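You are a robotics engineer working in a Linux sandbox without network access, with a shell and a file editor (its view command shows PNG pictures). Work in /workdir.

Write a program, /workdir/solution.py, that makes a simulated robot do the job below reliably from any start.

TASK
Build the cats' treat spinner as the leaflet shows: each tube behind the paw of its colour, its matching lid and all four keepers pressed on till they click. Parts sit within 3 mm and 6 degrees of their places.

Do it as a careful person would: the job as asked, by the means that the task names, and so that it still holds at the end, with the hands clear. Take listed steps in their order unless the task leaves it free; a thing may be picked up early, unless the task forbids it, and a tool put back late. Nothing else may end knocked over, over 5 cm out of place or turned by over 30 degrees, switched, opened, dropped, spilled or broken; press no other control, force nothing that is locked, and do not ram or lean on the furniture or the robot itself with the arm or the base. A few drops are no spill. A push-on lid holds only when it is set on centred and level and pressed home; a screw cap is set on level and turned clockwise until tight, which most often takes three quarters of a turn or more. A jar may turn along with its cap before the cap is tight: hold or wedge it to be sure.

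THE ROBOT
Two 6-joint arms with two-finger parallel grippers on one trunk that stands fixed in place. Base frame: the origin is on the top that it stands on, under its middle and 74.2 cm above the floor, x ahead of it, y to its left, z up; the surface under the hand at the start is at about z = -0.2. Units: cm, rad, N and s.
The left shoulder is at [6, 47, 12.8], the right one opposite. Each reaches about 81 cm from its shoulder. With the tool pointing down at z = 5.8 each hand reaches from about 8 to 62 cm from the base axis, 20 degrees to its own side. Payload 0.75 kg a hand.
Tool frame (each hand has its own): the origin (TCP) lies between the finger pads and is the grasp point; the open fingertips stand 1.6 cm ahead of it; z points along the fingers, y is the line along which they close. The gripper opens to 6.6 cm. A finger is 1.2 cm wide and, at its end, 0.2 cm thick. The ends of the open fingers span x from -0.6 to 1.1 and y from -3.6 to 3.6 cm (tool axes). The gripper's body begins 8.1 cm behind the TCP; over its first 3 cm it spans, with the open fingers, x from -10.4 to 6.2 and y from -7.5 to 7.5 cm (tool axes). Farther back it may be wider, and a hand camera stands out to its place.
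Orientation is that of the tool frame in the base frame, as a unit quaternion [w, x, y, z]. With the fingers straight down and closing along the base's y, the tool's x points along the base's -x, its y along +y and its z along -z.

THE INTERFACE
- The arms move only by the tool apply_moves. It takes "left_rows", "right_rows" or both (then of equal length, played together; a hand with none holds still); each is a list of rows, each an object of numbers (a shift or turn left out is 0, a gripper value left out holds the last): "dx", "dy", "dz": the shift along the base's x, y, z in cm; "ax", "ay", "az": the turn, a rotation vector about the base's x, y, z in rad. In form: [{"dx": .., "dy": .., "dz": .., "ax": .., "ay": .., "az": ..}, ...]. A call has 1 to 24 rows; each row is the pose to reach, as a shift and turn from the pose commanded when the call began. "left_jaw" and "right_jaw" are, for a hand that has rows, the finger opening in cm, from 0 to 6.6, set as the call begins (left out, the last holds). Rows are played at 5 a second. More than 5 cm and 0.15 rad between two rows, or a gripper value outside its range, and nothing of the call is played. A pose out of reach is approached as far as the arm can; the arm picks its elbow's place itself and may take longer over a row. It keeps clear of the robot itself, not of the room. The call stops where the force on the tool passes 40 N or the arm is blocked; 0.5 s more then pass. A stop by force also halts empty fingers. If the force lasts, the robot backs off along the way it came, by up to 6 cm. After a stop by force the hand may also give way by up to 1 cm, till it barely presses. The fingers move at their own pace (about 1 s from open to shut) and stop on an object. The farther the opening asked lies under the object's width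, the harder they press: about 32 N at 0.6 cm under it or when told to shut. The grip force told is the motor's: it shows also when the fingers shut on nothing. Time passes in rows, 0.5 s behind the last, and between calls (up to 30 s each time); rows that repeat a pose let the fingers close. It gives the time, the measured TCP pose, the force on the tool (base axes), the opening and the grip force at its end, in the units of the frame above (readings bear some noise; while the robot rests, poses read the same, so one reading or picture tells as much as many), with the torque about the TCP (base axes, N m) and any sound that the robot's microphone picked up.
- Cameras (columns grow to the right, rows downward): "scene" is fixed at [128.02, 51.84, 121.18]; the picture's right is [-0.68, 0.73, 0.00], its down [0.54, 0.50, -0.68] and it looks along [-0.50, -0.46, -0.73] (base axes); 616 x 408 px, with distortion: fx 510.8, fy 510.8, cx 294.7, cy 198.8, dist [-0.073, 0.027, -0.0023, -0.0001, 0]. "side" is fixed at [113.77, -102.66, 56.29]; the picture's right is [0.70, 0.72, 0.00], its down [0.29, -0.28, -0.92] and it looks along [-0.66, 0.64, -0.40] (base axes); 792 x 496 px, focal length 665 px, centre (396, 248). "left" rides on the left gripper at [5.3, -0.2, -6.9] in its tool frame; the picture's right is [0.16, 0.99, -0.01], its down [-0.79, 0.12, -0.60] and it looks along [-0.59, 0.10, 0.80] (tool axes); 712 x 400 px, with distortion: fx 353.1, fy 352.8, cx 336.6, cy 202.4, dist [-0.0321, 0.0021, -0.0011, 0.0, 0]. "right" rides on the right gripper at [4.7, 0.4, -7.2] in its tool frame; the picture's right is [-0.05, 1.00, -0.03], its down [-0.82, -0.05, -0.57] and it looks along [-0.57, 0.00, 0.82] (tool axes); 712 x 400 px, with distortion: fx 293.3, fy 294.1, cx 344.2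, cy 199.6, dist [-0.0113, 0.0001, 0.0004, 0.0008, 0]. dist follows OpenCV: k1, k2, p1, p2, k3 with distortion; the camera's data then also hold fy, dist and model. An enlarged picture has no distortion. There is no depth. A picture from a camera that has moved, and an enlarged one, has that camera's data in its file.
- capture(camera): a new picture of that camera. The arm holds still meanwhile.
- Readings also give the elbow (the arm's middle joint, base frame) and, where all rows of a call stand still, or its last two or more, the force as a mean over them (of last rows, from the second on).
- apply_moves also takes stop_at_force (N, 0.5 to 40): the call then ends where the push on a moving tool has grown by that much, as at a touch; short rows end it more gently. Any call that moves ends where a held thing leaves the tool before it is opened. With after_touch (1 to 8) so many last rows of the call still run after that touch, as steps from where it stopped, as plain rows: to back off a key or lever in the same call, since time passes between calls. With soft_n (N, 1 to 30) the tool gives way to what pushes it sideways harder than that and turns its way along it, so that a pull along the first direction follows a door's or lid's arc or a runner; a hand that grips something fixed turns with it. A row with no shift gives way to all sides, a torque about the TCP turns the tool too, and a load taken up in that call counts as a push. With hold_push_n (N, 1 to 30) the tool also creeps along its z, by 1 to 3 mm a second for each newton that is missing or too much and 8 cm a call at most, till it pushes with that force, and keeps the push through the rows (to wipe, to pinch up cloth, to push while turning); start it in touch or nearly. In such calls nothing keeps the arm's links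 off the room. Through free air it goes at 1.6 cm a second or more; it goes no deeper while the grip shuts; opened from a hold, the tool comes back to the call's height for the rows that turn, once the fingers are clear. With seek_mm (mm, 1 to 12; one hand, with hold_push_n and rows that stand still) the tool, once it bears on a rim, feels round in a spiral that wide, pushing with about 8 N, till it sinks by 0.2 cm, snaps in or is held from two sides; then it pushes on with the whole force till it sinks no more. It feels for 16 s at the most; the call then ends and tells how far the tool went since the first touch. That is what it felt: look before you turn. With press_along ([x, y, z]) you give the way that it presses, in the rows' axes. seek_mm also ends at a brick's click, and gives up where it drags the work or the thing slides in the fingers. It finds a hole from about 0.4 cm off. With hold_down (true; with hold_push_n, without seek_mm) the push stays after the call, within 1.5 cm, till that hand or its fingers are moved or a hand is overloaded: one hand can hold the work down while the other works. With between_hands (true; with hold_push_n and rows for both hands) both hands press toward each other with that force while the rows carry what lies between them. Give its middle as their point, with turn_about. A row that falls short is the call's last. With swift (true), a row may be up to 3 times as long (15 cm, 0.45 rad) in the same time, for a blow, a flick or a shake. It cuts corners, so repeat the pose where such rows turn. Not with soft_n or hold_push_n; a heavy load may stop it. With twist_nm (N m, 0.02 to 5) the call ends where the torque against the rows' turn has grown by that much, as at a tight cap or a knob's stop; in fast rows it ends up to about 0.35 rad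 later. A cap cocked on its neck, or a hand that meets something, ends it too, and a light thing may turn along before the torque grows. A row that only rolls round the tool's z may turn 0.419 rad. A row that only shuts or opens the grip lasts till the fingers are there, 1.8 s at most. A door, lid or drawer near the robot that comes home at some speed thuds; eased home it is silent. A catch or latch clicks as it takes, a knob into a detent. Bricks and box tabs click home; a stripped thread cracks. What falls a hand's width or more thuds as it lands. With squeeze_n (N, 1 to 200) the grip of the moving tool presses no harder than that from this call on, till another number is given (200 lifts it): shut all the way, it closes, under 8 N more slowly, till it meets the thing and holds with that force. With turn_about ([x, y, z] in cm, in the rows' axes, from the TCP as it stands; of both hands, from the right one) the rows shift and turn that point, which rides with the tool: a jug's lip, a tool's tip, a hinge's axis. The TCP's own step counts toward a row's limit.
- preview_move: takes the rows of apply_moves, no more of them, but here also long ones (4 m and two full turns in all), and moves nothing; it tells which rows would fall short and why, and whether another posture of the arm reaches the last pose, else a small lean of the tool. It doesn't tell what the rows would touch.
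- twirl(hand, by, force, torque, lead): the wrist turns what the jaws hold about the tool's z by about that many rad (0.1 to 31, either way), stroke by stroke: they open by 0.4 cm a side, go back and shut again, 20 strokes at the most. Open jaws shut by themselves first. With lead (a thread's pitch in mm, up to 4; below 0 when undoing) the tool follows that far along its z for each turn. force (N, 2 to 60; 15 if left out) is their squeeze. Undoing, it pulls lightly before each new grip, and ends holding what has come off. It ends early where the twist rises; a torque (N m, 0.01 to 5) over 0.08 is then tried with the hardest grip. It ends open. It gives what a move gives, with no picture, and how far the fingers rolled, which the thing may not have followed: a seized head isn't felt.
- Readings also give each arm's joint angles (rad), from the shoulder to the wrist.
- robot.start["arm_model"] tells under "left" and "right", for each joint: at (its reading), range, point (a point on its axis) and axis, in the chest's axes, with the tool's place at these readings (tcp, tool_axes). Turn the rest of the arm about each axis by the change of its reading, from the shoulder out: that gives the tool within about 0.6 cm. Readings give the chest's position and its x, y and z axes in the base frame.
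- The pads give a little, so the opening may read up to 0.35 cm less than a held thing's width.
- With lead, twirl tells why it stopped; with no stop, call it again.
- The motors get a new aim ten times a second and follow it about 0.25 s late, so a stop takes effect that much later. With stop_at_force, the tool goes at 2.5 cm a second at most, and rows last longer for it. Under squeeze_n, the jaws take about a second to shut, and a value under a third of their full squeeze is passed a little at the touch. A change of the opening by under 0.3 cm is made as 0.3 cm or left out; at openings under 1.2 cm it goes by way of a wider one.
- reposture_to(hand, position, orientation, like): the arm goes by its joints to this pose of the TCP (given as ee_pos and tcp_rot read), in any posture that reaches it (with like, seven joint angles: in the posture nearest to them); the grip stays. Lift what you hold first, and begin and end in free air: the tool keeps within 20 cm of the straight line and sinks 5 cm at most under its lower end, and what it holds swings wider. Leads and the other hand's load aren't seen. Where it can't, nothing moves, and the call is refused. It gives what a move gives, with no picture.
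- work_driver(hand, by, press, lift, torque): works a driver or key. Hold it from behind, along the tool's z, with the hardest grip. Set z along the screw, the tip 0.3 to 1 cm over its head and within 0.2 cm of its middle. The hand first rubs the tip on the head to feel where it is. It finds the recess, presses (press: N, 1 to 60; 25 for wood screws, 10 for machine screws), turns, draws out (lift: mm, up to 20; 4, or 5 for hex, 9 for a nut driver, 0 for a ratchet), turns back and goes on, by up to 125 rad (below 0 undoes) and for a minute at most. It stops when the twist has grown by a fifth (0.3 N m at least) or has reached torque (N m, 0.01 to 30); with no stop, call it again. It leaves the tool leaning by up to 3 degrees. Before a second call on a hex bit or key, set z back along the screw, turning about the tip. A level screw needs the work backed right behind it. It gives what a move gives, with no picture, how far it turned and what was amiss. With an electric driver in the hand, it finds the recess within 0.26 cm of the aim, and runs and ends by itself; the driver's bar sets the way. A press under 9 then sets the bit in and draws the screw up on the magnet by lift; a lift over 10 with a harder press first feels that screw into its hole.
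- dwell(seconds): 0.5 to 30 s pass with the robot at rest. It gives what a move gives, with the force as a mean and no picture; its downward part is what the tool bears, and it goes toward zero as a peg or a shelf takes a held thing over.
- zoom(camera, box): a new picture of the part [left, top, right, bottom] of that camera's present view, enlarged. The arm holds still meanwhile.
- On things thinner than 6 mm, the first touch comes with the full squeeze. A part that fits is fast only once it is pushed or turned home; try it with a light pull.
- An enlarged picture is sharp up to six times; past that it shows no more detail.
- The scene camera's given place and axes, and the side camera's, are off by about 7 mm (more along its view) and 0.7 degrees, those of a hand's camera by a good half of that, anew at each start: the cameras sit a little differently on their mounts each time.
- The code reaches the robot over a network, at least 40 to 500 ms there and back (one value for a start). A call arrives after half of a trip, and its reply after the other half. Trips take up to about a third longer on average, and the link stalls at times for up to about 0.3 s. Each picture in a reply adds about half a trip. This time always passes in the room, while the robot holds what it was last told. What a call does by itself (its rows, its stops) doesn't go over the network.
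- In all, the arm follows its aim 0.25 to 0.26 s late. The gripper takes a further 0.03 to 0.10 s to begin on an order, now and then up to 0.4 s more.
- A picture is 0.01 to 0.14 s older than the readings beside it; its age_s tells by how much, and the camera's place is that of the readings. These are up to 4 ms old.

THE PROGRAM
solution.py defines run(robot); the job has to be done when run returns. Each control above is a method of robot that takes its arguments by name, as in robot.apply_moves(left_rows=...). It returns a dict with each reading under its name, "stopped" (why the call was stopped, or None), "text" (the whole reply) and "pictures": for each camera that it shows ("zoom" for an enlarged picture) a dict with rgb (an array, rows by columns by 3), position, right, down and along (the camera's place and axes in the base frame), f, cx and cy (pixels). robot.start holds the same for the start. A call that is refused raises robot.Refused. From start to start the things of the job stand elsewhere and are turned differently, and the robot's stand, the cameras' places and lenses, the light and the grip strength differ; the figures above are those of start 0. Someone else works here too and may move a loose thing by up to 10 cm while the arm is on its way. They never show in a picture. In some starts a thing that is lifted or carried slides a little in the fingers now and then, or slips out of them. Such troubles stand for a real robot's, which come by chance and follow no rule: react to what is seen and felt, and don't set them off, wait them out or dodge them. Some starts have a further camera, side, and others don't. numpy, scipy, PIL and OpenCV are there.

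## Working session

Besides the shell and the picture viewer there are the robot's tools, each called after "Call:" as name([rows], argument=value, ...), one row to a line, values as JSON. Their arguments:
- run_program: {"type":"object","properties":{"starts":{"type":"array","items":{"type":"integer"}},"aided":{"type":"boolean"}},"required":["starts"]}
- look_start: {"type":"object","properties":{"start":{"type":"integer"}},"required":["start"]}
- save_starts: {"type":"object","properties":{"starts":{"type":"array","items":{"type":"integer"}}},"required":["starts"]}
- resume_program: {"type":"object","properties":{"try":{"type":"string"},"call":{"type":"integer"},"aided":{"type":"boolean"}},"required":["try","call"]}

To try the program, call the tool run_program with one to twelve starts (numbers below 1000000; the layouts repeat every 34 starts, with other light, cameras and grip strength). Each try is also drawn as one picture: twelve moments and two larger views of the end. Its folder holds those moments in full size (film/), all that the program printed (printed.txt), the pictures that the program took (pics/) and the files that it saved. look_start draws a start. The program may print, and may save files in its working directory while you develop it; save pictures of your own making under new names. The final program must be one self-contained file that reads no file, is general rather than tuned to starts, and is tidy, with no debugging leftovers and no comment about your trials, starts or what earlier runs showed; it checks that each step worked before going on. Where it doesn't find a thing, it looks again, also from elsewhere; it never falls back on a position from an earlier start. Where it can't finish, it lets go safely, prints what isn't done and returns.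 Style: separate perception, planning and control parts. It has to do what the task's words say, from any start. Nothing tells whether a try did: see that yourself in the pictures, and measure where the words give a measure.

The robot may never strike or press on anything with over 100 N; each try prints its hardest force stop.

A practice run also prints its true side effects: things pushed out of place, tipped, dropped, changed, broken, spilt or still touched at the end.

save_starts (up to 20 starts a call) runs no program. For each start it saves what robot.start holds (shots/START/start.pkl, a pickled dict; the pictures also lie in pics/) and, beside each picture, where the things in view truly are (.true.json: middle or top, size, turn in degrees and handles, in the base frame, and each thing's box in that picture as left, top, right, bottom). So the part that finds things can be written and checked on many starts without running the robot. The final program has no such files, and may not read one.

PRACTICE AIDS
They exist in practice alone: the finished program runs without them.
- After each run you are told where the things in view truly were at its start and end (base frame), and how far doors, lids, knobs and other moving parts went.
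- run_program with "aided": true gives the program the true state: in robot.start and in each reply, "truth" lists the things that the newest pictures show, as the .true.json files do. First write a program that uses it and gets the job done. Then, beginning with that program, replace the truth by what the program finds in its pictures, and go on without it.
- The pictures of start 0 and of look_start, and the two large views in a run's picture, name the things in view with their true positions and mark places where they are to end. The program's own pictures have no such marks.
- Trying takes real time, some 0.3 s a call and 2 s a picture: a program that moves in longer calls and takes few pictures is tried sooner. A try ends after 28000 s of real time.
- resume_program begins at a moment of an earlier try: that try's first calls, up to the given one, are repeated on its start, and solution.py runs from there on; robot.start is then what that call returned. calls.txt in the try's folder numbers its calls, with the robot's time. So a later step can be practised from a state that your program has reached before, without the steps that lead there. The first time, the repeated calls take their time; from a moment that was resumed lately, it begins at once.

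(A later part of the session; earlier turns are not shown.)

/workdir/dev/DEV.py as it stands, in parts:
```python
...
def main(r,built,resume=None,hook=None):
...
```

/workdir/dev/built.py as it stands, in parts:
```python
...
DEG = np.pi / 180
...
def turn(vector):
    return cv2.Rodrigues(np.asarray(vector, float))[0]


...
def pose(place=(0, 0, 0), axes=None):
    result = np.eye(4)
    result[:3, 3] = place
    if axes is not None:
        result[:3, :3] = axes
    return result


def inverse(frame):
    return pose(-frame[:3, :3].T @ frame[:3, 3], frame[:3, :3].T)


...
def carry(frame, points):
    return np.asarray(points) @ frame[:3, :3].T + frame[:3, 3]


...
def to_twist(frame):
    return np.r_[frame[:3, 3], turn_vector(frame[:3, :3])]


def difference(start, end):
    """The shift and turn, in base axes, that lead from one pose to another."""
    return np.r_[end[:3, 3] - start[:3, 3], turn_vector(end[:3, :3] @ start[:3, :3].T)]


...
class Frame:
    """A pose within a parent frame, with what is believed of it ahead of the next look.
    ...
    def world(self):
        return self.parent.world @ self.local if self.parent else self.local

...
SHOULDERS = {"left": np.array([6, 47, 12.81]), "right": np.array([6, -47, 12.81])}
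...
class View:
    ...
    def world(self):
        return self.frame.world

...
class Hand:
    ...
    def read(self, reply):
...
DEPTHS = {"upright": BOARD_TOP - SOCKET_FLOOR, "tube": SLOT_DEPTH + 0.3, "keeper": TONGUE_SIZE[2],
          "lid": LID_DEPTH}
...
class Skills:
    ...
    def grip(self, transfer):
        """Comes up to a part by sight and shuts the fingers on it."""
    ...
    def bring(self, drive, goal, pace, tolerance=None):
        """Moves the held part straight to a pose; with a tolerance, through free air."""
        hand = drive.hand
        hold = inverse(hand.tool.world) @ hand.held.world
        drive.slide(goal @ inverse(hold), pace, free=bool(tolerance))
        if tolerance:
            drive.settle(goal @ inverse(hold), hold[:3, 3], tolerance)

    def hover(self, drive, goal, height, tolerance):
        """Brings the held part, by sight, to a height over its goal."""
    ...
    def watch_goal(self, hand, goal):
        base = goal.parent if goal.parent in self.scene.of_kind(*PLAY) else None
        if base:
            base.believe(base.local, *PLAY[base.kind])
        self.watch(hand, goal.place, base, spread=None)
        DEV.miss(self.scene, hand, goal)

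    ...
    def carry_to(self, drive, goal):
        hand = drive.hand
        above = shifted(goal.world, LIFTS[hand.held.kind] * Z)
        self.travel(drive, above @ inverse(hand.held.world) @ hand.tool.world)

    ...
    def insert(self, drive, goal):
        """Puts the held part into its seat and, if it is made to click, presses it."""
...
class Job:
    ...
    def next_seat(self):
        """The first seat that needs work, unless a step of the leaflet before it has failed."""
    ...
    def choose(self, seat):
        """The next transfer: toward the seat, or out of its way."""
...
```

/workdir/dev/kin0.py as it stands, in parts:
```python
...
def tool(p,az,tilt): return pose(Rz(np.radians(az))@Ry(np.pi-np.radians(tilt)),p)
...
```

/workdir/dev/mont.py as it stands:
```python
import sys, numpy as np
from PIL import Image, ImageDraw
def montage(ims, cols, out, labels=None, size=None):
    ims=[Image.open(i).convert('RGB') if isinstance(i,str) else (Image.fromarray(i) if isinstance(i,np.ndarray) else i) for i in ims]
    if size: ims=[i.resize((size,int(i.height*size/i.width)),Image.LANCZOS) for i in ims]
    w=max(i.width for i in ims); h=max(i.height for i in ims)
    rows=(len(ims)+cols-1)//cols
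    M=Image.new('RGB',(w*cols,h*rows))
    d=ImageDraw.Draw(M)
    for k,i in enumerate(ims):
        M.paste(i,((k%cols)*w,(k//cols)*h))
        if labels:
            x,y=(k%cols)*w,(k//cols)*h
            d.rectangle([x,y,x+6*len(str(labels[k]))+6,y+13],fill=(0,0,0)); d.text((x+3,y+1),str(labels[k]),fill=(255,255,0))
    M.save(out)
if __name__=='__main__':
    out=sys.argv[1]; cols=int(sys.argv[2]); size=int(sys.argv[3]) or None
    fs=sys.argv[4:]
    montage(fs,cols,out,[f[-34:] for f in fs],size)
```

```bash
cd /workdir; dev/sum
```

```text
022_start1001 
   [c0 l0] WEED tube [46.01 14.24 7.28] .36 127.7
   s=1.1 uR50 uR33!B13!B14!B15!B16!B18!B19 
   [c104 l19] Trouble: the upright does not go into its seat.
   [c159 l19] held .84 [-.01 -. .01 . -.01 -.]
  !B21 uR24!B29!B30 uR24 tL12> tR33 tL12> tR24 tL50 kR50p18 kR33p14 kR12p18 kR0p18 lL24> lR42 
   [c735 l111] Trouble: there is no free way for the arm.
   [c735 l111] held .53 [-. -.01 -. -. -. .]
  p14 lL24> lR33 
   [c826 l124] Trouble: there is no free way for the arm.
   [c826 l124] held .7 [. -. -. . . -.]
   [c837 l124] Trouble: there is no free way for the arm.
   [c837 l124] held .69 [.01 -.01 -.01 -. . .]
   lR33!B132p18 lL24> lR33 
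   [c954 l145] Trouble: the lid is not seen where it should be.
   [c965 l145] Trouble: there is no free way for the arm.
   lR33 
   [c967 l146] Trouble: the lid is not seen where it should be.
   [c971 l146] Trouble: there is no free way for the arm.
   lR24 
   [c973 l147] Trouble: the lid is not seen where it should be.
   [c979 l147] Trouble: there is no free way for the arm.
   lR42 <982:6.6 right hand out of reach, approached as far as the arm can: row 5 (> <983:6.6 right hand out of reach, approached as far as the arm can: row 1 (> 
   [c981 l148] Trouble: the lid is not seen where it should be.
   [c986 l148] GONE lid [21.07 9.62 -.57] .0
   [c1000 l148] FOUND (array([25.89, 9.21, -.57]), np.float64(.44173239135639014), 'TRUE err [-.42 .38 -.11] tilt 0 foot,top [. 1.3]') [np.float64(.7005284923235732),
   lR42 
   [c1013 l149] Trouble: there is no free way for the arm.
   lR42 
   [c1023 l149] Trouble: there is no free way for the arm.
   lR42 <1036:6.6 right hand out of reach, approached as far as the arm can: row 4 (> <1040:6.6 right hand out of reach, approached as far as the arm can: row 4 (> <1046:6.6 right hand out of reach, approached as far as the arm can: row 5 (> <1049:6.6 right hand out of reach, approached as far as the arm can: row 4 (> <1052:6.6 right hand out of reach, approached as far as the arm can: row 6 (> <1055:6.6 right hand out of reach, approached as far as the arm can: row 5 (> <1058:6.6 right hand out of reach, approached as far as the arm can: row 7 (> <1061:6.6 right hand out of reach, approached as far as the arm can: row 7 (> <1064:6.6 right hand out of reach, approached as far as the arm can: row 4 (> <1066:6.58 stops so far: 1, the hardest at 60 N | stopped in row 9 (right ha> 
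   [c1033 l151] Trouble: the right arm was stopped: stopped in row 9 (right hand): the force on the tool passed its limit at 60 N (the readings are from after the sto
   <1067:6.6 stops so far: 1, the hardest at 60 N> <1068:6.58 stops so far: 1, the hardest at 60 N> <1069:6.6 stops so far: 1, the hardest at 60 N> <1070:6.6 stops so far: 1, the hardest at 60 N> <1071:6.6 stops so far: 1, the hardest at 60 N> <1072:6.6 stops so far: 1, the hardest at 60 N> <1073:6.6 stops so far: 1, the hardest at 60 N> lR42 
   [c1081 l151] Trouble: there is no free way for the arm.
   <1082:6.6 stops so far: 1, the hardest at 60 N> <1083:6.6 stops so far: 1, the hardest at 60 N> lR42 <1092:6.6 stops so far: 1, the hardest at 60 N> <1093:6.6 stops so far: 1, the hardest at 60 N> <1094:6.6 right hand out of reach, approached as far as the arm can: row 8 (> <1098:6.6 right hand out of reach, approached as far as the arm can: row 1 (> <1099:6.6 stops so far: 1, the hardest at 60 N> <1100:6.6 stops so far: 1, the hardest at 60 N> <1104:6.6 stops so far: 1, the hardest at 60 N> <1105:6.6 stops so far: 1, the hardest at 60 N> <1106:6.6 stops so far: 1, the hardest at 60 N> <1107:6.6 stops so far: 1, the hardest at 60 N> <1108:6.6 stops so far: 1, the hardest at 60 N> <1109:6.6 stops so far: 1, the hardest at 60 N> <1110:6.6 stops so far: 1, the hardest at 60 N> <1111:6.6 stops so far: 1, the hardest at 60 N> <1112:6.6 stops so far: 1, the hardest at 60 N> <1113:6.6 stops so far: 1, the hardest at 60 N> <1114:6.6 stops so far: 1, the hardest at 60 N> <1115:6.6 stops so far: 1, the hardest at 60 N> <1116:6.6 stops so far: 1, the hardest at 60 N> <1117:6.6 stops so far: 1, the hardest at 60 N> <1118:.0 stops so far: 1, the hardest at 60 N> <1119:6.6 stops so far: 1, the hardest at 60 N> <1120:6.6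 stops so far: 1, the hardest at 60 N> 
   [c1091 l153] Trouble: the fingers missed the lid.
   <1121:6.6 stops so far: 1, the hardest at 60 N> <1122:6.6 stops so far: 1, the hardest at 60 N> <1123:6.6 stops so far: 1, the hardest at 60 N> <1124:6.1 stops so far: 2, the hardest at 60 N | stopped in row 16 (right ha> 
   [c1120 l153] Trouble: the right arm was stopped: stopped in row 16 (right hand): the force on the tool passed its limit at 40 N (the readings are from after the st
   lR42 <1125:6.1 stops so far: 2, the hardest at 60 N> 
   [c1124 l153] Trouble: there is no free way for the arm.
   <1126:6.6 stops so far: 2, the hardest at 60 N> <1127:6.1 stops so far: 2, the hardest at 60 N> <1128:6.1 stops so far: 2, the hardest at 60 N> <1129:6.1 stops so far: 2, the hardest at 60 N> 
   [c1125 l153] follow board [9.68 -7.37 . . -. .75] .43
   [c1125 l153] follow tray [.83 -5.18 . -. -. -.05] .5
   lL33> <1142:6.6 stops so far: 2, the hardest at 60 N> <1143:6.6 stops so far: 2, the hardest at 60 N> <1147:6.6 stops so far: 2, the hardest at 60 N> <1151:6.6 stops so far: 2, the hardest at 60 N> <1152:6.6 stops so far: 2, the hardest at 60 N> <1153:6.6 stops so far: 2, the hardest at 60 N> <1154:4.6 stops so far: 2, the hardest at 60 N> <1155:4.6 stops so far: 2, the hardest at 60 N> <1159:4.6 stops so far: 2, the hardest at 60 N> <1163:4.6 stops so far: 2, the hardest at 60 N> <1164:4.6 stops so far: 2, the hardest at 60 N> <1168:4.6 stops so far: 2, the hardest at 60 N> <1169:4.6 stops so far: 2, the hardest at 60 N> <1170:4.6 stops so far: 2, the hardest at 60 N> <1171:6.3 stops so far: 2, the hardest at 60 N> <1172:6.3 stops so far: 2, the hardest at 60 N> lR12 <1176:6.3 stops so far: 2, the hardest at 60 N> <1177:6.3 stops so far: 2, the hardest at 60 N> <1178:6.6 stops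 so far: 2, the hardest at 60 N> <1179:6.6 stops so far: 3, the hardest at 60 N | stopped in row 8 (right han> 
   [c1175 l159] Trouble: the right arm was stopped: stopped in row 8 (right hand): the force on the tool passed its limit at 50 N (the readings are from after the sto
   <1180:6.3 stops so far: 3, the hardest at 60 N> <1181:6.6 stops so far: 3, the hardest at 60 N> <1182:6.6 stops so far: 3, the hardest at 60 N> <1183:6.6 stops so far: 3, the hardest at 60 N> <1184:6.6 stops so far: 3, the hardest at 60 N> lR33 <1193:6.6 stops so far: 3, the hardest at 60 N> <1194:6.6 stops so far: 4, the hardest at 60 N | stopped in row 8 (right han> 
   [c1192 l159] Trouble: the right arm was stopped: stopped in row 8 (right hand): the force on the tool passed its limit at 40 N (the readings are from after the sto
   <1195:6.3 stops so far: 4, the hardest at 60 N> <1196:6.6 stops so far: 4, the hardest at 60 N> <1197:6.6 stops so far: 4, the hardest at 60 N> <1198:6.6 stops so far: 4, the hardest at 60 N> <1199:6.6 stops so far: 4, the hardest at 60 N> 
   [c1194 l159] GONE lid [36.17 -4.14 -.4] .0
   <1208:6.6 stops so far: 4, the hardest at 60 N> <1209:6.6 stops so far: 4, the hardest at 60 N> <1211:6.6 stops so far: 4, the hardest at 60 N> <1212:6.6 stops so far: 4, the hardest at 60 N> <1213:6.6 stops so far: 4, the hardest at 60 N> <1214:6.6 stops so far: 4, the hardest at 60 N> 
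   [c1207 l159] FOUND None [np.float64(.3955348035407615), np.float64(.2910837672467967)]
   <1221:6.6 stops so far: 4, the hardest at 60 N> <1222:6.6 stops so far: 4, the hardest at 60 N> <1223:6.6 stops so far: 4, the hardest at 60 N> <1225:6.6 stops so far: 4, the hardest at 60 N> <1226:6.6 stops so far: 4, the hardest at 60 N> <1227:6.58 stops so far: 4, the hardest at 60 N> 
   [c1207 l160] FOUND None [np.float64(.3798280919034111), np.float64(.2806787292435397)]
   <1234:6.6 stops so far: 4, the hardest at 60 N> <1235:6.6 stops so far: 4, the hardest at 60 N> <1236:6.6 stops so far: 4, the hardest at 60 N> <1238:6.6 stops so far: 4, the hardest at 60 N> <1239:6.6 stops so far: 4, the hardest at 60 N> <1240:6.6 stops so far: 4, the hardest at 60 N> <1244:6.6 stops so far: 4, the hardest at 60 N> <1245:6.6 stops so far: 4, the hardest at 60 N> <1246:6.58 stops so far: 4, the hardest at 60 N> <1248:6.6 stops so far: 4, the hardest at 60 N> <1249:6.6 stops so far: 4, the hardest at 60 N> <1250:6.6 stops so far: 4, the hardest at 60 N> <1254:6.6 stops so far: 4, the hardest at 60 N> <1255:6.6 stops so far: 4, the hardest at 60 N> <1259:6.6 stops so far: 4, the hardest at 60 N> <1261:6.6 stops so far: 4, the hardest at 60 N> <1262:6.6 stops so far: 4, the hardest at 60 N> <1263:6.6 stops so far: 4, the hardest at 60 N> <1267:6.6 stops so far: 4, the hardest at 60 N> <1269:6.6 stops so far: 4, the hardest at 60 N> <1270:6.6 stops so far: 4, the hardest at 60 N> <1271:6.6 stops so far: 4, the hardest at 60 N> <1275:6.6 stops so far: 4, the hardest at 60 N> <1276:6.6 stops so far: 4, the hardest at 60 N> 
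   [c1207 l161] FOUND None [np.float64(.17025352223888973), np.float64(.2507038398204609)]
   <1283:6.6 stops so far: 4, the hardest at 60 N> <1287:6.6 stops so far: 4, the hardest at 60 N> 
   [c1207 l162] Not done: a teal lid is not in its place.
   END calls 1287 real 1752 cpu 300
022_start1002 s=1.07 uR33 uR24!B13 uR12 uR12 tL0> tR33 tL0> tR24 tL42 kR42p18 kR42p14 kR33p18 kR24p18 
   [c606 l91] Trouble: no hand can bring the lid to its place.
   [c616 l91] Trouble: no hand can bring the lid to its place.
   [c624 l91] Trouble: no hand can bring the lid to its place.
   [c632 l91] Trouble: no hand can bring the lid to its place.
   [c640 l91] Trouble: no hand can bring the lid to its place.
   [c648 l91] Trouble: no hand can bring the lid to its place.
   [c656 l91] Trouble: no hand can bring the lid to its place.
   [c664 l91] Trouble: no hand can bring the lid to its place.
   [c672 l91] Trouble: no hand can bring the lid to its place.
   [c680 l91] Trouble: no hand can bring the lid to its place.
   [c688 l91] Trouble: no hand can bring the lid to its place.
   [c696 l91] Trouble: no hand can bring the lid to its place.
   [c704 l91] Trouble: no hand can bring the lid to its place.
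   [c712 l91] Trouble: no hand can bring the lid to its place.
   [c720 l91] Trouble: no hand can bring the lid to its place.
   [c728 l91] Trouble: no hand can bring the lid to its place.
   [c736 l91] Trouble: no hand can bring the lid to its place.
   [c744 l91] Trouble: no hand can bring the lid to its place.
   [c752 l91] Trouble: no hand can bring the lid to its place.
   [c760 l91] Trouble: no hand can bring the lid to its place.
   [c768 l91] Trouble: no hand can bring the lid to its place.
   [c776 l91] Trouble: no hand can bring the lid to its place.
   [c784 l91] Trouble: no hand can bring the lid to its place.
   [c792 l91] Trouble: no hand can bring the lid to its place.
   [c800 l91] Trouble: no hand can bring the lid to its place.
   [c808 l91] Trouble: no hand can bring the lid to its place.
   [c816 l91] Trouble: no hand can bring the lid to its place.
   [c824 l91] Trouble: no hand can bring the lid to its place.
   [c832 l91] Trouble: no hand can bring the lid to its place.
   [c840 l91] Trouble: no hand can bring the lid to its place.
   [c848 l91] Trouble: no hand can bring the lid to its place.
   [c856 l91] Trouble: no hand can bring the lid to its place.
   [c864 l91] Trouble: no hand can bring the lid to its place.
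   [c872 l91] Trouble: no hand can bring the lid to its place.
   [c880 l91] Trouble: no hand can bring the lid to its place.
   [c888 l91] Trouble: no hand can bring the lid to its place.
   [c896 l91] Trouble: no hand can bring the lid to its place.
   [c904 l91] Trouble: no hand can bring the lid to its place.
   [c912 l91] Trouble: no hand can bring the lid to its place.
   [c920 l91] Trouble: no hand can bring the lid to its place.
   lL42 lL12> lL42 
   [c1004 l105] Trouble: the fingers missed the lid.
   [c1023 l105] GONE lid [33.93 14.57 -.57] .09
   [c1032 l105] FOUND (array([34.45, 12.99, -.6]), np.float64(.3522560572700147), 'TRUE err [-.33 .15 -.05] tilt 0 foot,top [. 1.32]') [np.float64(.5281107557631933),
   lL42!W113p4 
   [c1067 l114] Not done: a teal lid is not in its place.
   [c1067 l114] Not done: a orange lid is not in its place.
   END calls 1110 real 1321 cpu 217
```

```bash
cd /workdir; python3 - <<'E'
s=open('dev/sum').read()
s=s.replace("'snap' not in l and int(w[1])>3","'snap' not in l and int(w[1])>3 and not l.endswith(' N')")
s=s.replace("    print(d.split('/')[-1],re.sub(r'\\n +\\n','\\n',' '.join(out)))","    t=re.sub(r'\\n +\\n','\\n',' '.join(out)); t=re.sub(r'np.float64\\((.?\\...)\\d*\\)',r'\\1',t); print(d.split('/')[-1],t if len(t)<1500 else t[:1200]+' ..... '+t[-300:])")
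open('dev/sum','w').write(s)
E
grep -E "^   > (982|1036|1061|1066) " runs/022_start1001/log.txt | cut -c1-420; W=130 dev/log 022_start1001 | sed -n '/look 13 /,/look 21 /p' | sed 's/grip.*TRUE/TRUE/' | grep -v "^ look" | head -24;  cd dev; python3 mont.py ../view/b.jpg 1 1800 ../runs/022_start1001/look/{014,145}.jpg ../runs/022_start1002/look/105.jpg
```

```text
   > 982 1098.2 apply_moves {'right_rows': 16, 'right_jaw': 6.6} [11.01  4.69 13.35] F [-0.3, 10.1, 0.6] w 6.6 right hand out of reach, approached as far as the arm can: row 5 (row 5: the arm would meet the robot's body; short by 1.2 cm and 0.0 rad)
   > 1036 1163.8 apply_moves {'right_rows': 11, 'right_jaw': 6.6} [11.36 -4.74 25.89] F [0.7, 0.8, 1.8] w 6.6 right hand out of reach, approached as far as the arm can: row 4 (row 4: the arm would meet the robot's body; short by 2.7 cm and 0.122 rad)
   > 1061 1210.2 apply_moves {'right_rows': 16} [  4.19 -38.98  28.62] F [0.6, 0.2, -3.2] w 6.6 right hand out of reach, approached as far as the arm can: row 7 (row 7: joint 5 at its end (1 is at the shoulder); short by 3.9 cm and 0.017 rad)
   > 1066 1225.2 apply_moves {'right_rows': 9} [ 13.72 -20.06   1.38] F [-2.0, 0.4, 0.9] w 6.58 stops so far: 1, the hardest at 60 N | stopped in row 9 (right hand): the force on the tool passed its limit at 60 N (the readings are from after the stop); the commanded pose is now the measured one
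 part-goal [.09 .02 2.27] [.34 -.38 .18] TRUE err [.09 .02 .16] tilt 0 foot,top [2.89 15.9
 BLOCKED [-.09 -.12 1.8]
 part-goal [.11 -.04 2.48] [-.2 -.41 -.31] TRUE err [.08 .01 .17] tilt 0 foot,top [3
 BLOCKED [-.19 -.11 1.84]
 part-goal [.27 -.08 2.39] [-.3 -.96 .19] TRUE err [.09 .04 .08] tilt 1 foot,top [3.0
 BLOCKED [-.31 -.12 1.89]
 part-goal [-.07 -.07 2.68] [-.25 .34 -.01] TRUE err [.06 .04 .16] tilt 1 foot,to
 BLOCKED [-.13 -.08 1.75]
 part-goal [.11 -.07 2.61] [-.12 -1.02 .14] TRUE err [.15 .05 .19] tilt 1 foot,top [3
 part-goal [-.04 -.09 2.64] [-.17 .23 -.1] TRUE err [.15 .06 .12] tilt 0 foot,top [3
 BLOCKED [-.18 -.14 1.9]
 part-goal [-.03 -.06 2.69] [-.3 .3 -.2] TRUE err [.12 .02 .18] tilt 1 foot,top [3
 BLOCKED [-.11 -.08 1.78]
Trouble: the upright does not go into its seat.
== ckpt 159 t=173 real 202
held .84 [-.01 -. .01 . -.01 -.]
== ckpt 170 t=176 real 212
plan upright take [inf .] put [inf .87] direct 1.07
 route 1 1 [.66 1.85] 8.93
 part-goal [.05 .02 3.78] [-.19 -.12 -.33] TRUE err [.1 .05 .27] tilt 0 foot,top [4.
```

View /workdir/view/b.jpg

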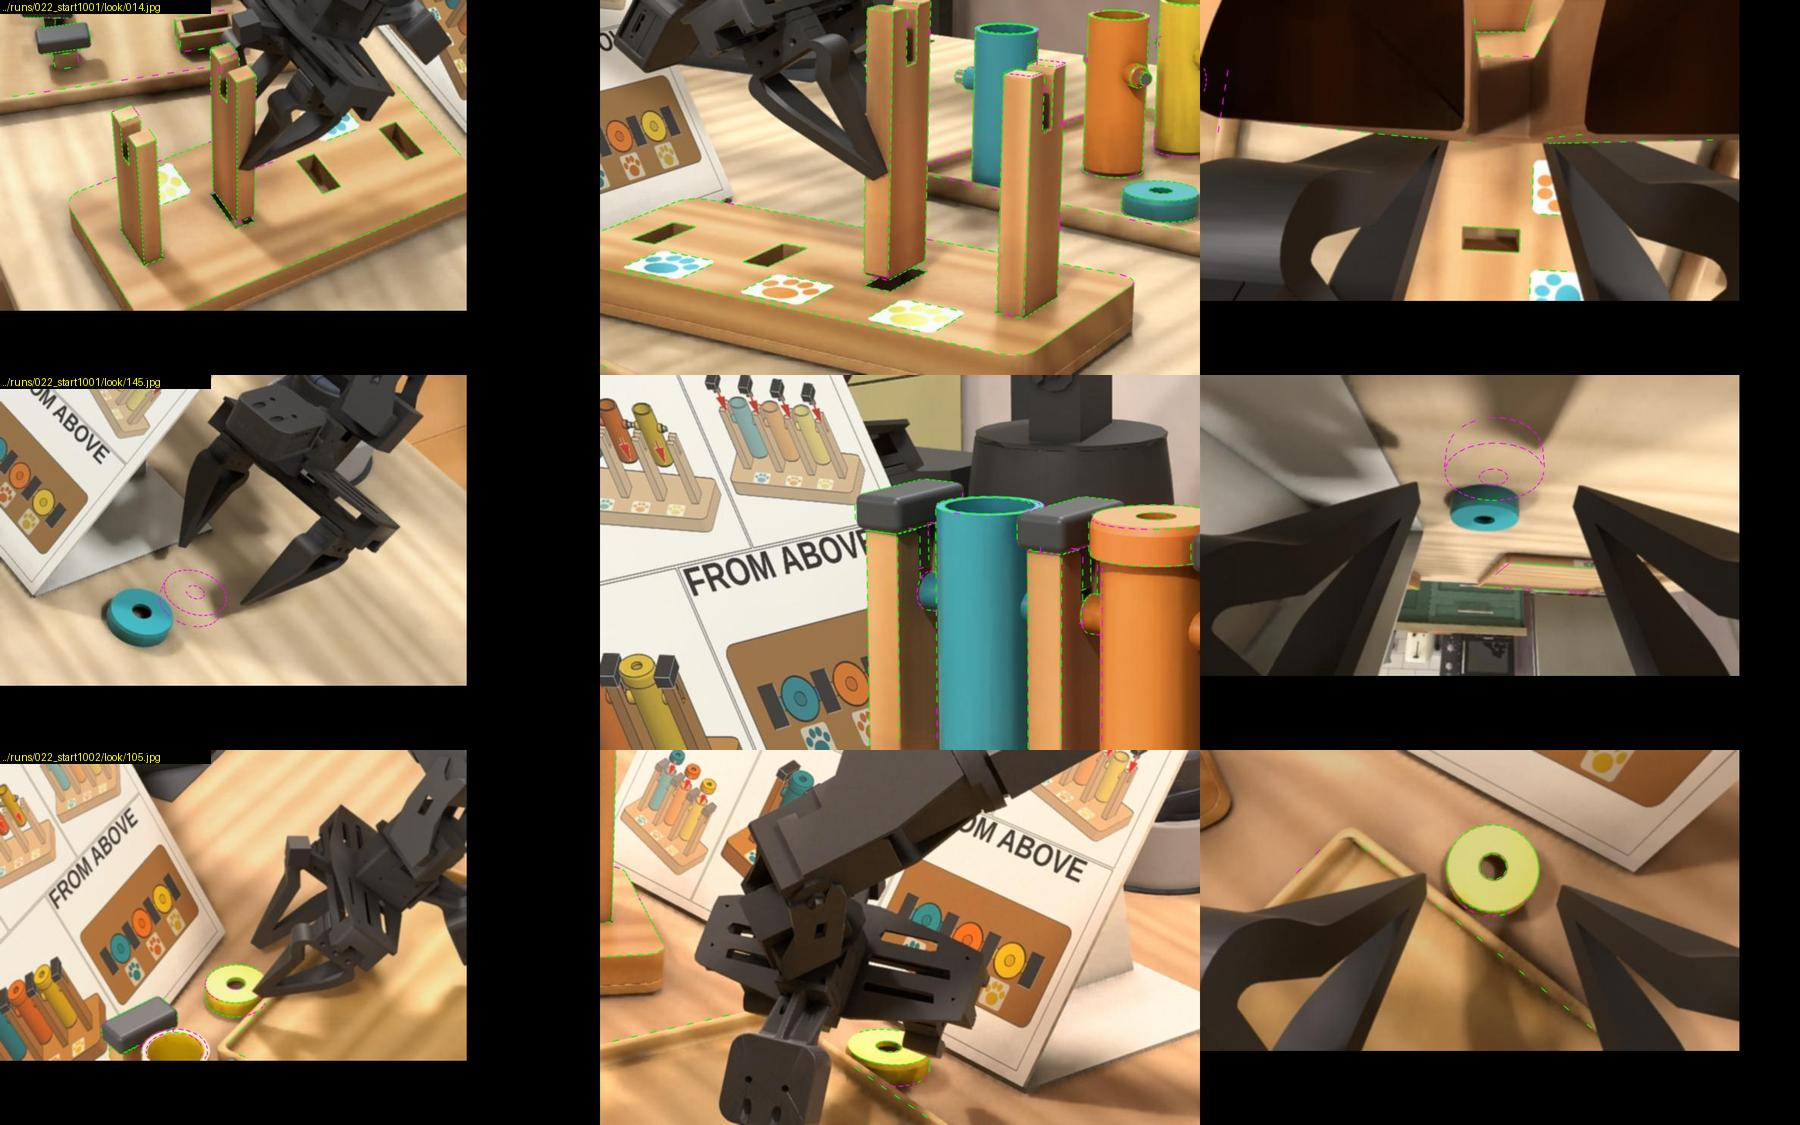

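```bash
cd /workdir/dev; grep -h "GRIP [lt]" ../runs/022_start1001/log.txt | head -11 | awk '{print $2,$3,$4,$6,$(NF-1),$NF}' | tr '\n' ';'; ./x <<'E'
for r,c in (('022_start1001',735),('022_start1002',606),('021_start1003',803),('021_start2022',292)):
    J=ck(r,c)
    for d in J.skills.drives.values(): print((d.lags*1000).round().astype(int).tolist())
E
cat > hook.py <<'E'
from built import *
import DEV
def corner(job):
    S,K=job.scene,job.skills; seat=job.next_seat(); T=job.choose(seat); d=K.drives[T.side]; h=d.hand; part=h.held
    goal=Frame(inverse(S.board.world)@T.goal,S.board); depth=part.size*DEPTHS['upright']
    K.carry_to(d,goal)
    rel=lambda: to_twist(inverse(goal.world)@part.world)*[1,1,1,57,57,57]
    for err in ((0,0),(.12,.12),(-.12,.12),(.12,-.12),(-.12,-.12),(0,.15),(0,-.15),(0,0)):
        DEV.quiet=True; K.hover(d,goal,depth+.4,.1); DEV.quiet=False
        hold=inverse(h.tool.world)@part.world
        way=np.sign(carry(inverse(goal.world),2*goal.place-SHOULDERS[d.side]))*(1,1,0)
        tip=turn(np.cross(Z,way*(5,2,0)*DEG)); e=np.r_[err,0]; out=[]
        K.bring(d,goal.world@pose(e-.25*way+(depth+.4)*Z,tip),.7); out.append(rel()[:3])
        for p,a in ((e-.25*way+(depth-.5)*Z,tip),(e+.3*way+(depth-.6)*Z,tip),(e+.2*way+(depth-1)*Z,None)):
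            K.bring(d,goal.world@pose(p,a),.2); out.append(rel()[:3])
        b=S.board.world; g=h.grip.local
        DEV.quiet=True; K.watch_goal(h,goal); DEV.quiet=False
        print('X',err,way,*out,'seen',rel(),'board',difference(b,S.board.world)[:2],'grip',difference(g,h.grip.local)[3:]*57)
        K.bring(d,goal.world@pose((depth+.6)*Z),.5)
E
cat > ../solution.py <<'E'
import sys; sys.path.insert(0,'/workdir/dev')
import DEV, built, hook
def run(robot): DEV.main(robot,built,('022_start1001',104),hook.corner)
E
```

```text
tube yellow left 12.0 2.59 False;tube yellow right 33.0 1.05 True;tube orange left 12.0 1.69 False;tube orange right 24.0 0.14 True;tube teal left 50.0 1.48 True;lid yellow left 24.0 3.12 False;lid yellow right 42.0 1.03 True;lid orange left 24.0 2.71 False;lid orange right 33.0 0.67 True;lid orange right 33.0 0.96 True;lid teal left 24.0 2.68 False;[[-4, -28, -19, -3, -2, -7], [7, -5, -5, 4, 3, 8]]
[[-6, -35, -13, -7, -5, -6], [4, -8, 0, -3, 0, 4]]
[[-4, -37, -17, -6, -6, -5], [5, -11, -1, -1, -3, 5]]
[[-8, -31, -27, -6, -2, -8], [2, -5, -5, 2, 6, 1]]
[[-5, -36, -17, -11, -1, -4], [3, -6, -1, -3, 0, 6]]
[[-9, -31, -27, -4, -3, -9], [3, -7, -1, 3, 2, 3]]
[[-5, -29, -18, -2, -1, -5], [3, -5, -3, 4, 0, 0]]
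[[-1, -33, -19, -4, -5, -5], [6, -8, -3, 1, 0, 3]]
```

Call:
resume_program(try="022_start1001", call=104)

```text
start 1001: the program ran to its end; ended at 221 s after 109 calls; force stops 0; side effects: paws upright2 is still touched; picture: runs/023_start1001/film.png
truly, at the start (base frame, cm): spinner board middle [49.1, -12.6, 1.4], turned 0.0 degrees; slotted upright middle [38.8, -52.7, 7.5], turned -106.0 degrees; slotted upright middle [40.7, -46.1, 7.5], turned -106.0 degrees; slotted upright middle [42.5, -39.5, 7.5], turned -106.0 degrees; slotted upright middle [43.9, -30.2, 7.5], turned -95.0 degrees; treat tube middle [46.1, 13.2, 5.8], turned -8.0 degrees; treat tube middle [50.2, 21.8, 5.8], turned -36.0 degrees; treat tube middle [52.1, 29.7, 5.8], turned -37.0 degrees; black keeper middle [50.7, -56.1, 2.2], turned 74.0 degrees; black keeper middle [52.5, -47.4, 2.1], turned -107.0 degrees; black keeper middle [55.6, -41.0, 2.1], turned -119.0 degrees; black keeper middle [56.3, -36.2, 2.2], turned 74.0 degrees; tube lid middle [56.7, 14.0, 1.2], turned 146.0 degrees; tube lid middle [60.5, 19.3, 1.2], turned -144.0 degrees; tube lid middle [62.7, 30.4, 1.2], turned 175.0 degrees; treat spinner leaflet middle [22.1, -16.2, 12.2], turned 87.0 degrees
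truly, at the end (base frame, cm): spinner board middle [49.1, -12.6, 1.4], turned 0.0 degrees; slotted upright middle [38.8, -52.7, 7.5], turned -106.0 degrees; slotted upright middle [40.7, -46.1, 7.5], turned -106.0 degrees; slotted upright middle [52.8, -12.7, 10.3], turned -1.0 degrees; slotted upright middle [60.4, -12.6, 7.8], turned 0.0 degrees; treat tube middle [46.1, 13.2, 5.8], turned -8.0 degrees; treat tube middle [50.2, 21.8, 5.8], turned -36.0 degrees; treat tube middle [52.1, 29.7, 5.8], turned -37.0 degrees; black keeper middle [50.7, -56.1, 2.2], turned 74.0 degrees; black keeper middle [52.5, -47.4, 2.1], turned -107.0 degrees; black keeper middle [55.6, -41.0, 2.1], turned -119.0 degrees; black keeper middle [56.3, -36.2, 2.2], turned 74.0 degrees; tube lid middle [56.7, 14.0, 1.2], turned 146.0 degrees; tube lid middle [60.5, 19.3, 1.2], turned -144.0 degrees; tube lid middle [62.7, 30.4, 1.2], turned 175.0 degrees; treat spinner leaflet middle [22.1, -16.2, 12.2], turned 87.0 degrees
```

```bash
cd /workdir; W=250 dev/log -1 "route|plan"
```

```text
runs/023_start1001
X (0, 0) [-1. -1. -.] [.39 .13 2.09] [.11 .05 1.8] [-.09 -.04 1.32] [-.17 -.07 .89] seen [.01 -.08 .85 .1 -1.4 .11] board [. -.] grip [.05 -1.29 -.24]
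X (.12, .12) [-1. -1. -.] [.51 .31 2.18] [.31 .29 1.93] [.02 -.03 1.31] [.03 -.02 .76] seen [.02 -.04 .74 .05 -.41 .1] board [-. .] grip [.01 -.19 .06]
X (-.12, .12) [-1. -1. -.] [.11 .41 2.25] [-.07 .34 1.89] [-.52 -.03 1.84] [-.54 -.08 1.77] seen [-.01 -.08 1.8 -.53 -4.41 .38] board [. .] grip [.32 -5.02 -.29]
X (.12, -.12) [-1. -1. -.] [.41 .01 2.18] [.27 -.03 1.89] [-.13 -.04 1.29] [-.19 -.12 1.01] seen [.03 -.08 1. .27 -1.96 .] board [. -.] grip [.12 -2.07 -.31]
X (-.12, -.12) [-1. -1. -.] [.14 .09 2.2] [.09 .04 1.5] [-.22 -.03 1.23] [-.32 -.05 1.15] seen [.04 -.08 1.14 .24 -3.28 .07] board [. -.] grip [.26 -3.35 -.24]
X (0, .15) [-1. -1. -.] [.32 .39 2.21] [.13 .38 1.89] [-.18 -.03 1.35] [-.19 -.03 .92] seen [.05 -.08 .92 -.35 -2.5 -.09] board [. .] grip [.28 -2.38 .07]
X (0, -.15) [-1. -1. -.] [.28 .16 2.26] [.1 .05 1.78] [-.27 -.05 1.44] [-.29 -.08 .89] seen [.06 -.08 .84 .03 -3.26 .19] board [. -.01] grip [.12 -3.1 -.4]
X (0, 0) [-1. -1. -.] [.28 .3 2.28] [.08 .04 1.81] [-.21 .01 1.37] [-.24 -.04 .97] seen [.03 -.07 .96 -.43 -3. -.03] board [. -.] grip [.38 -2.74 -.05]
END calls 213 real 216 cpu 9
```

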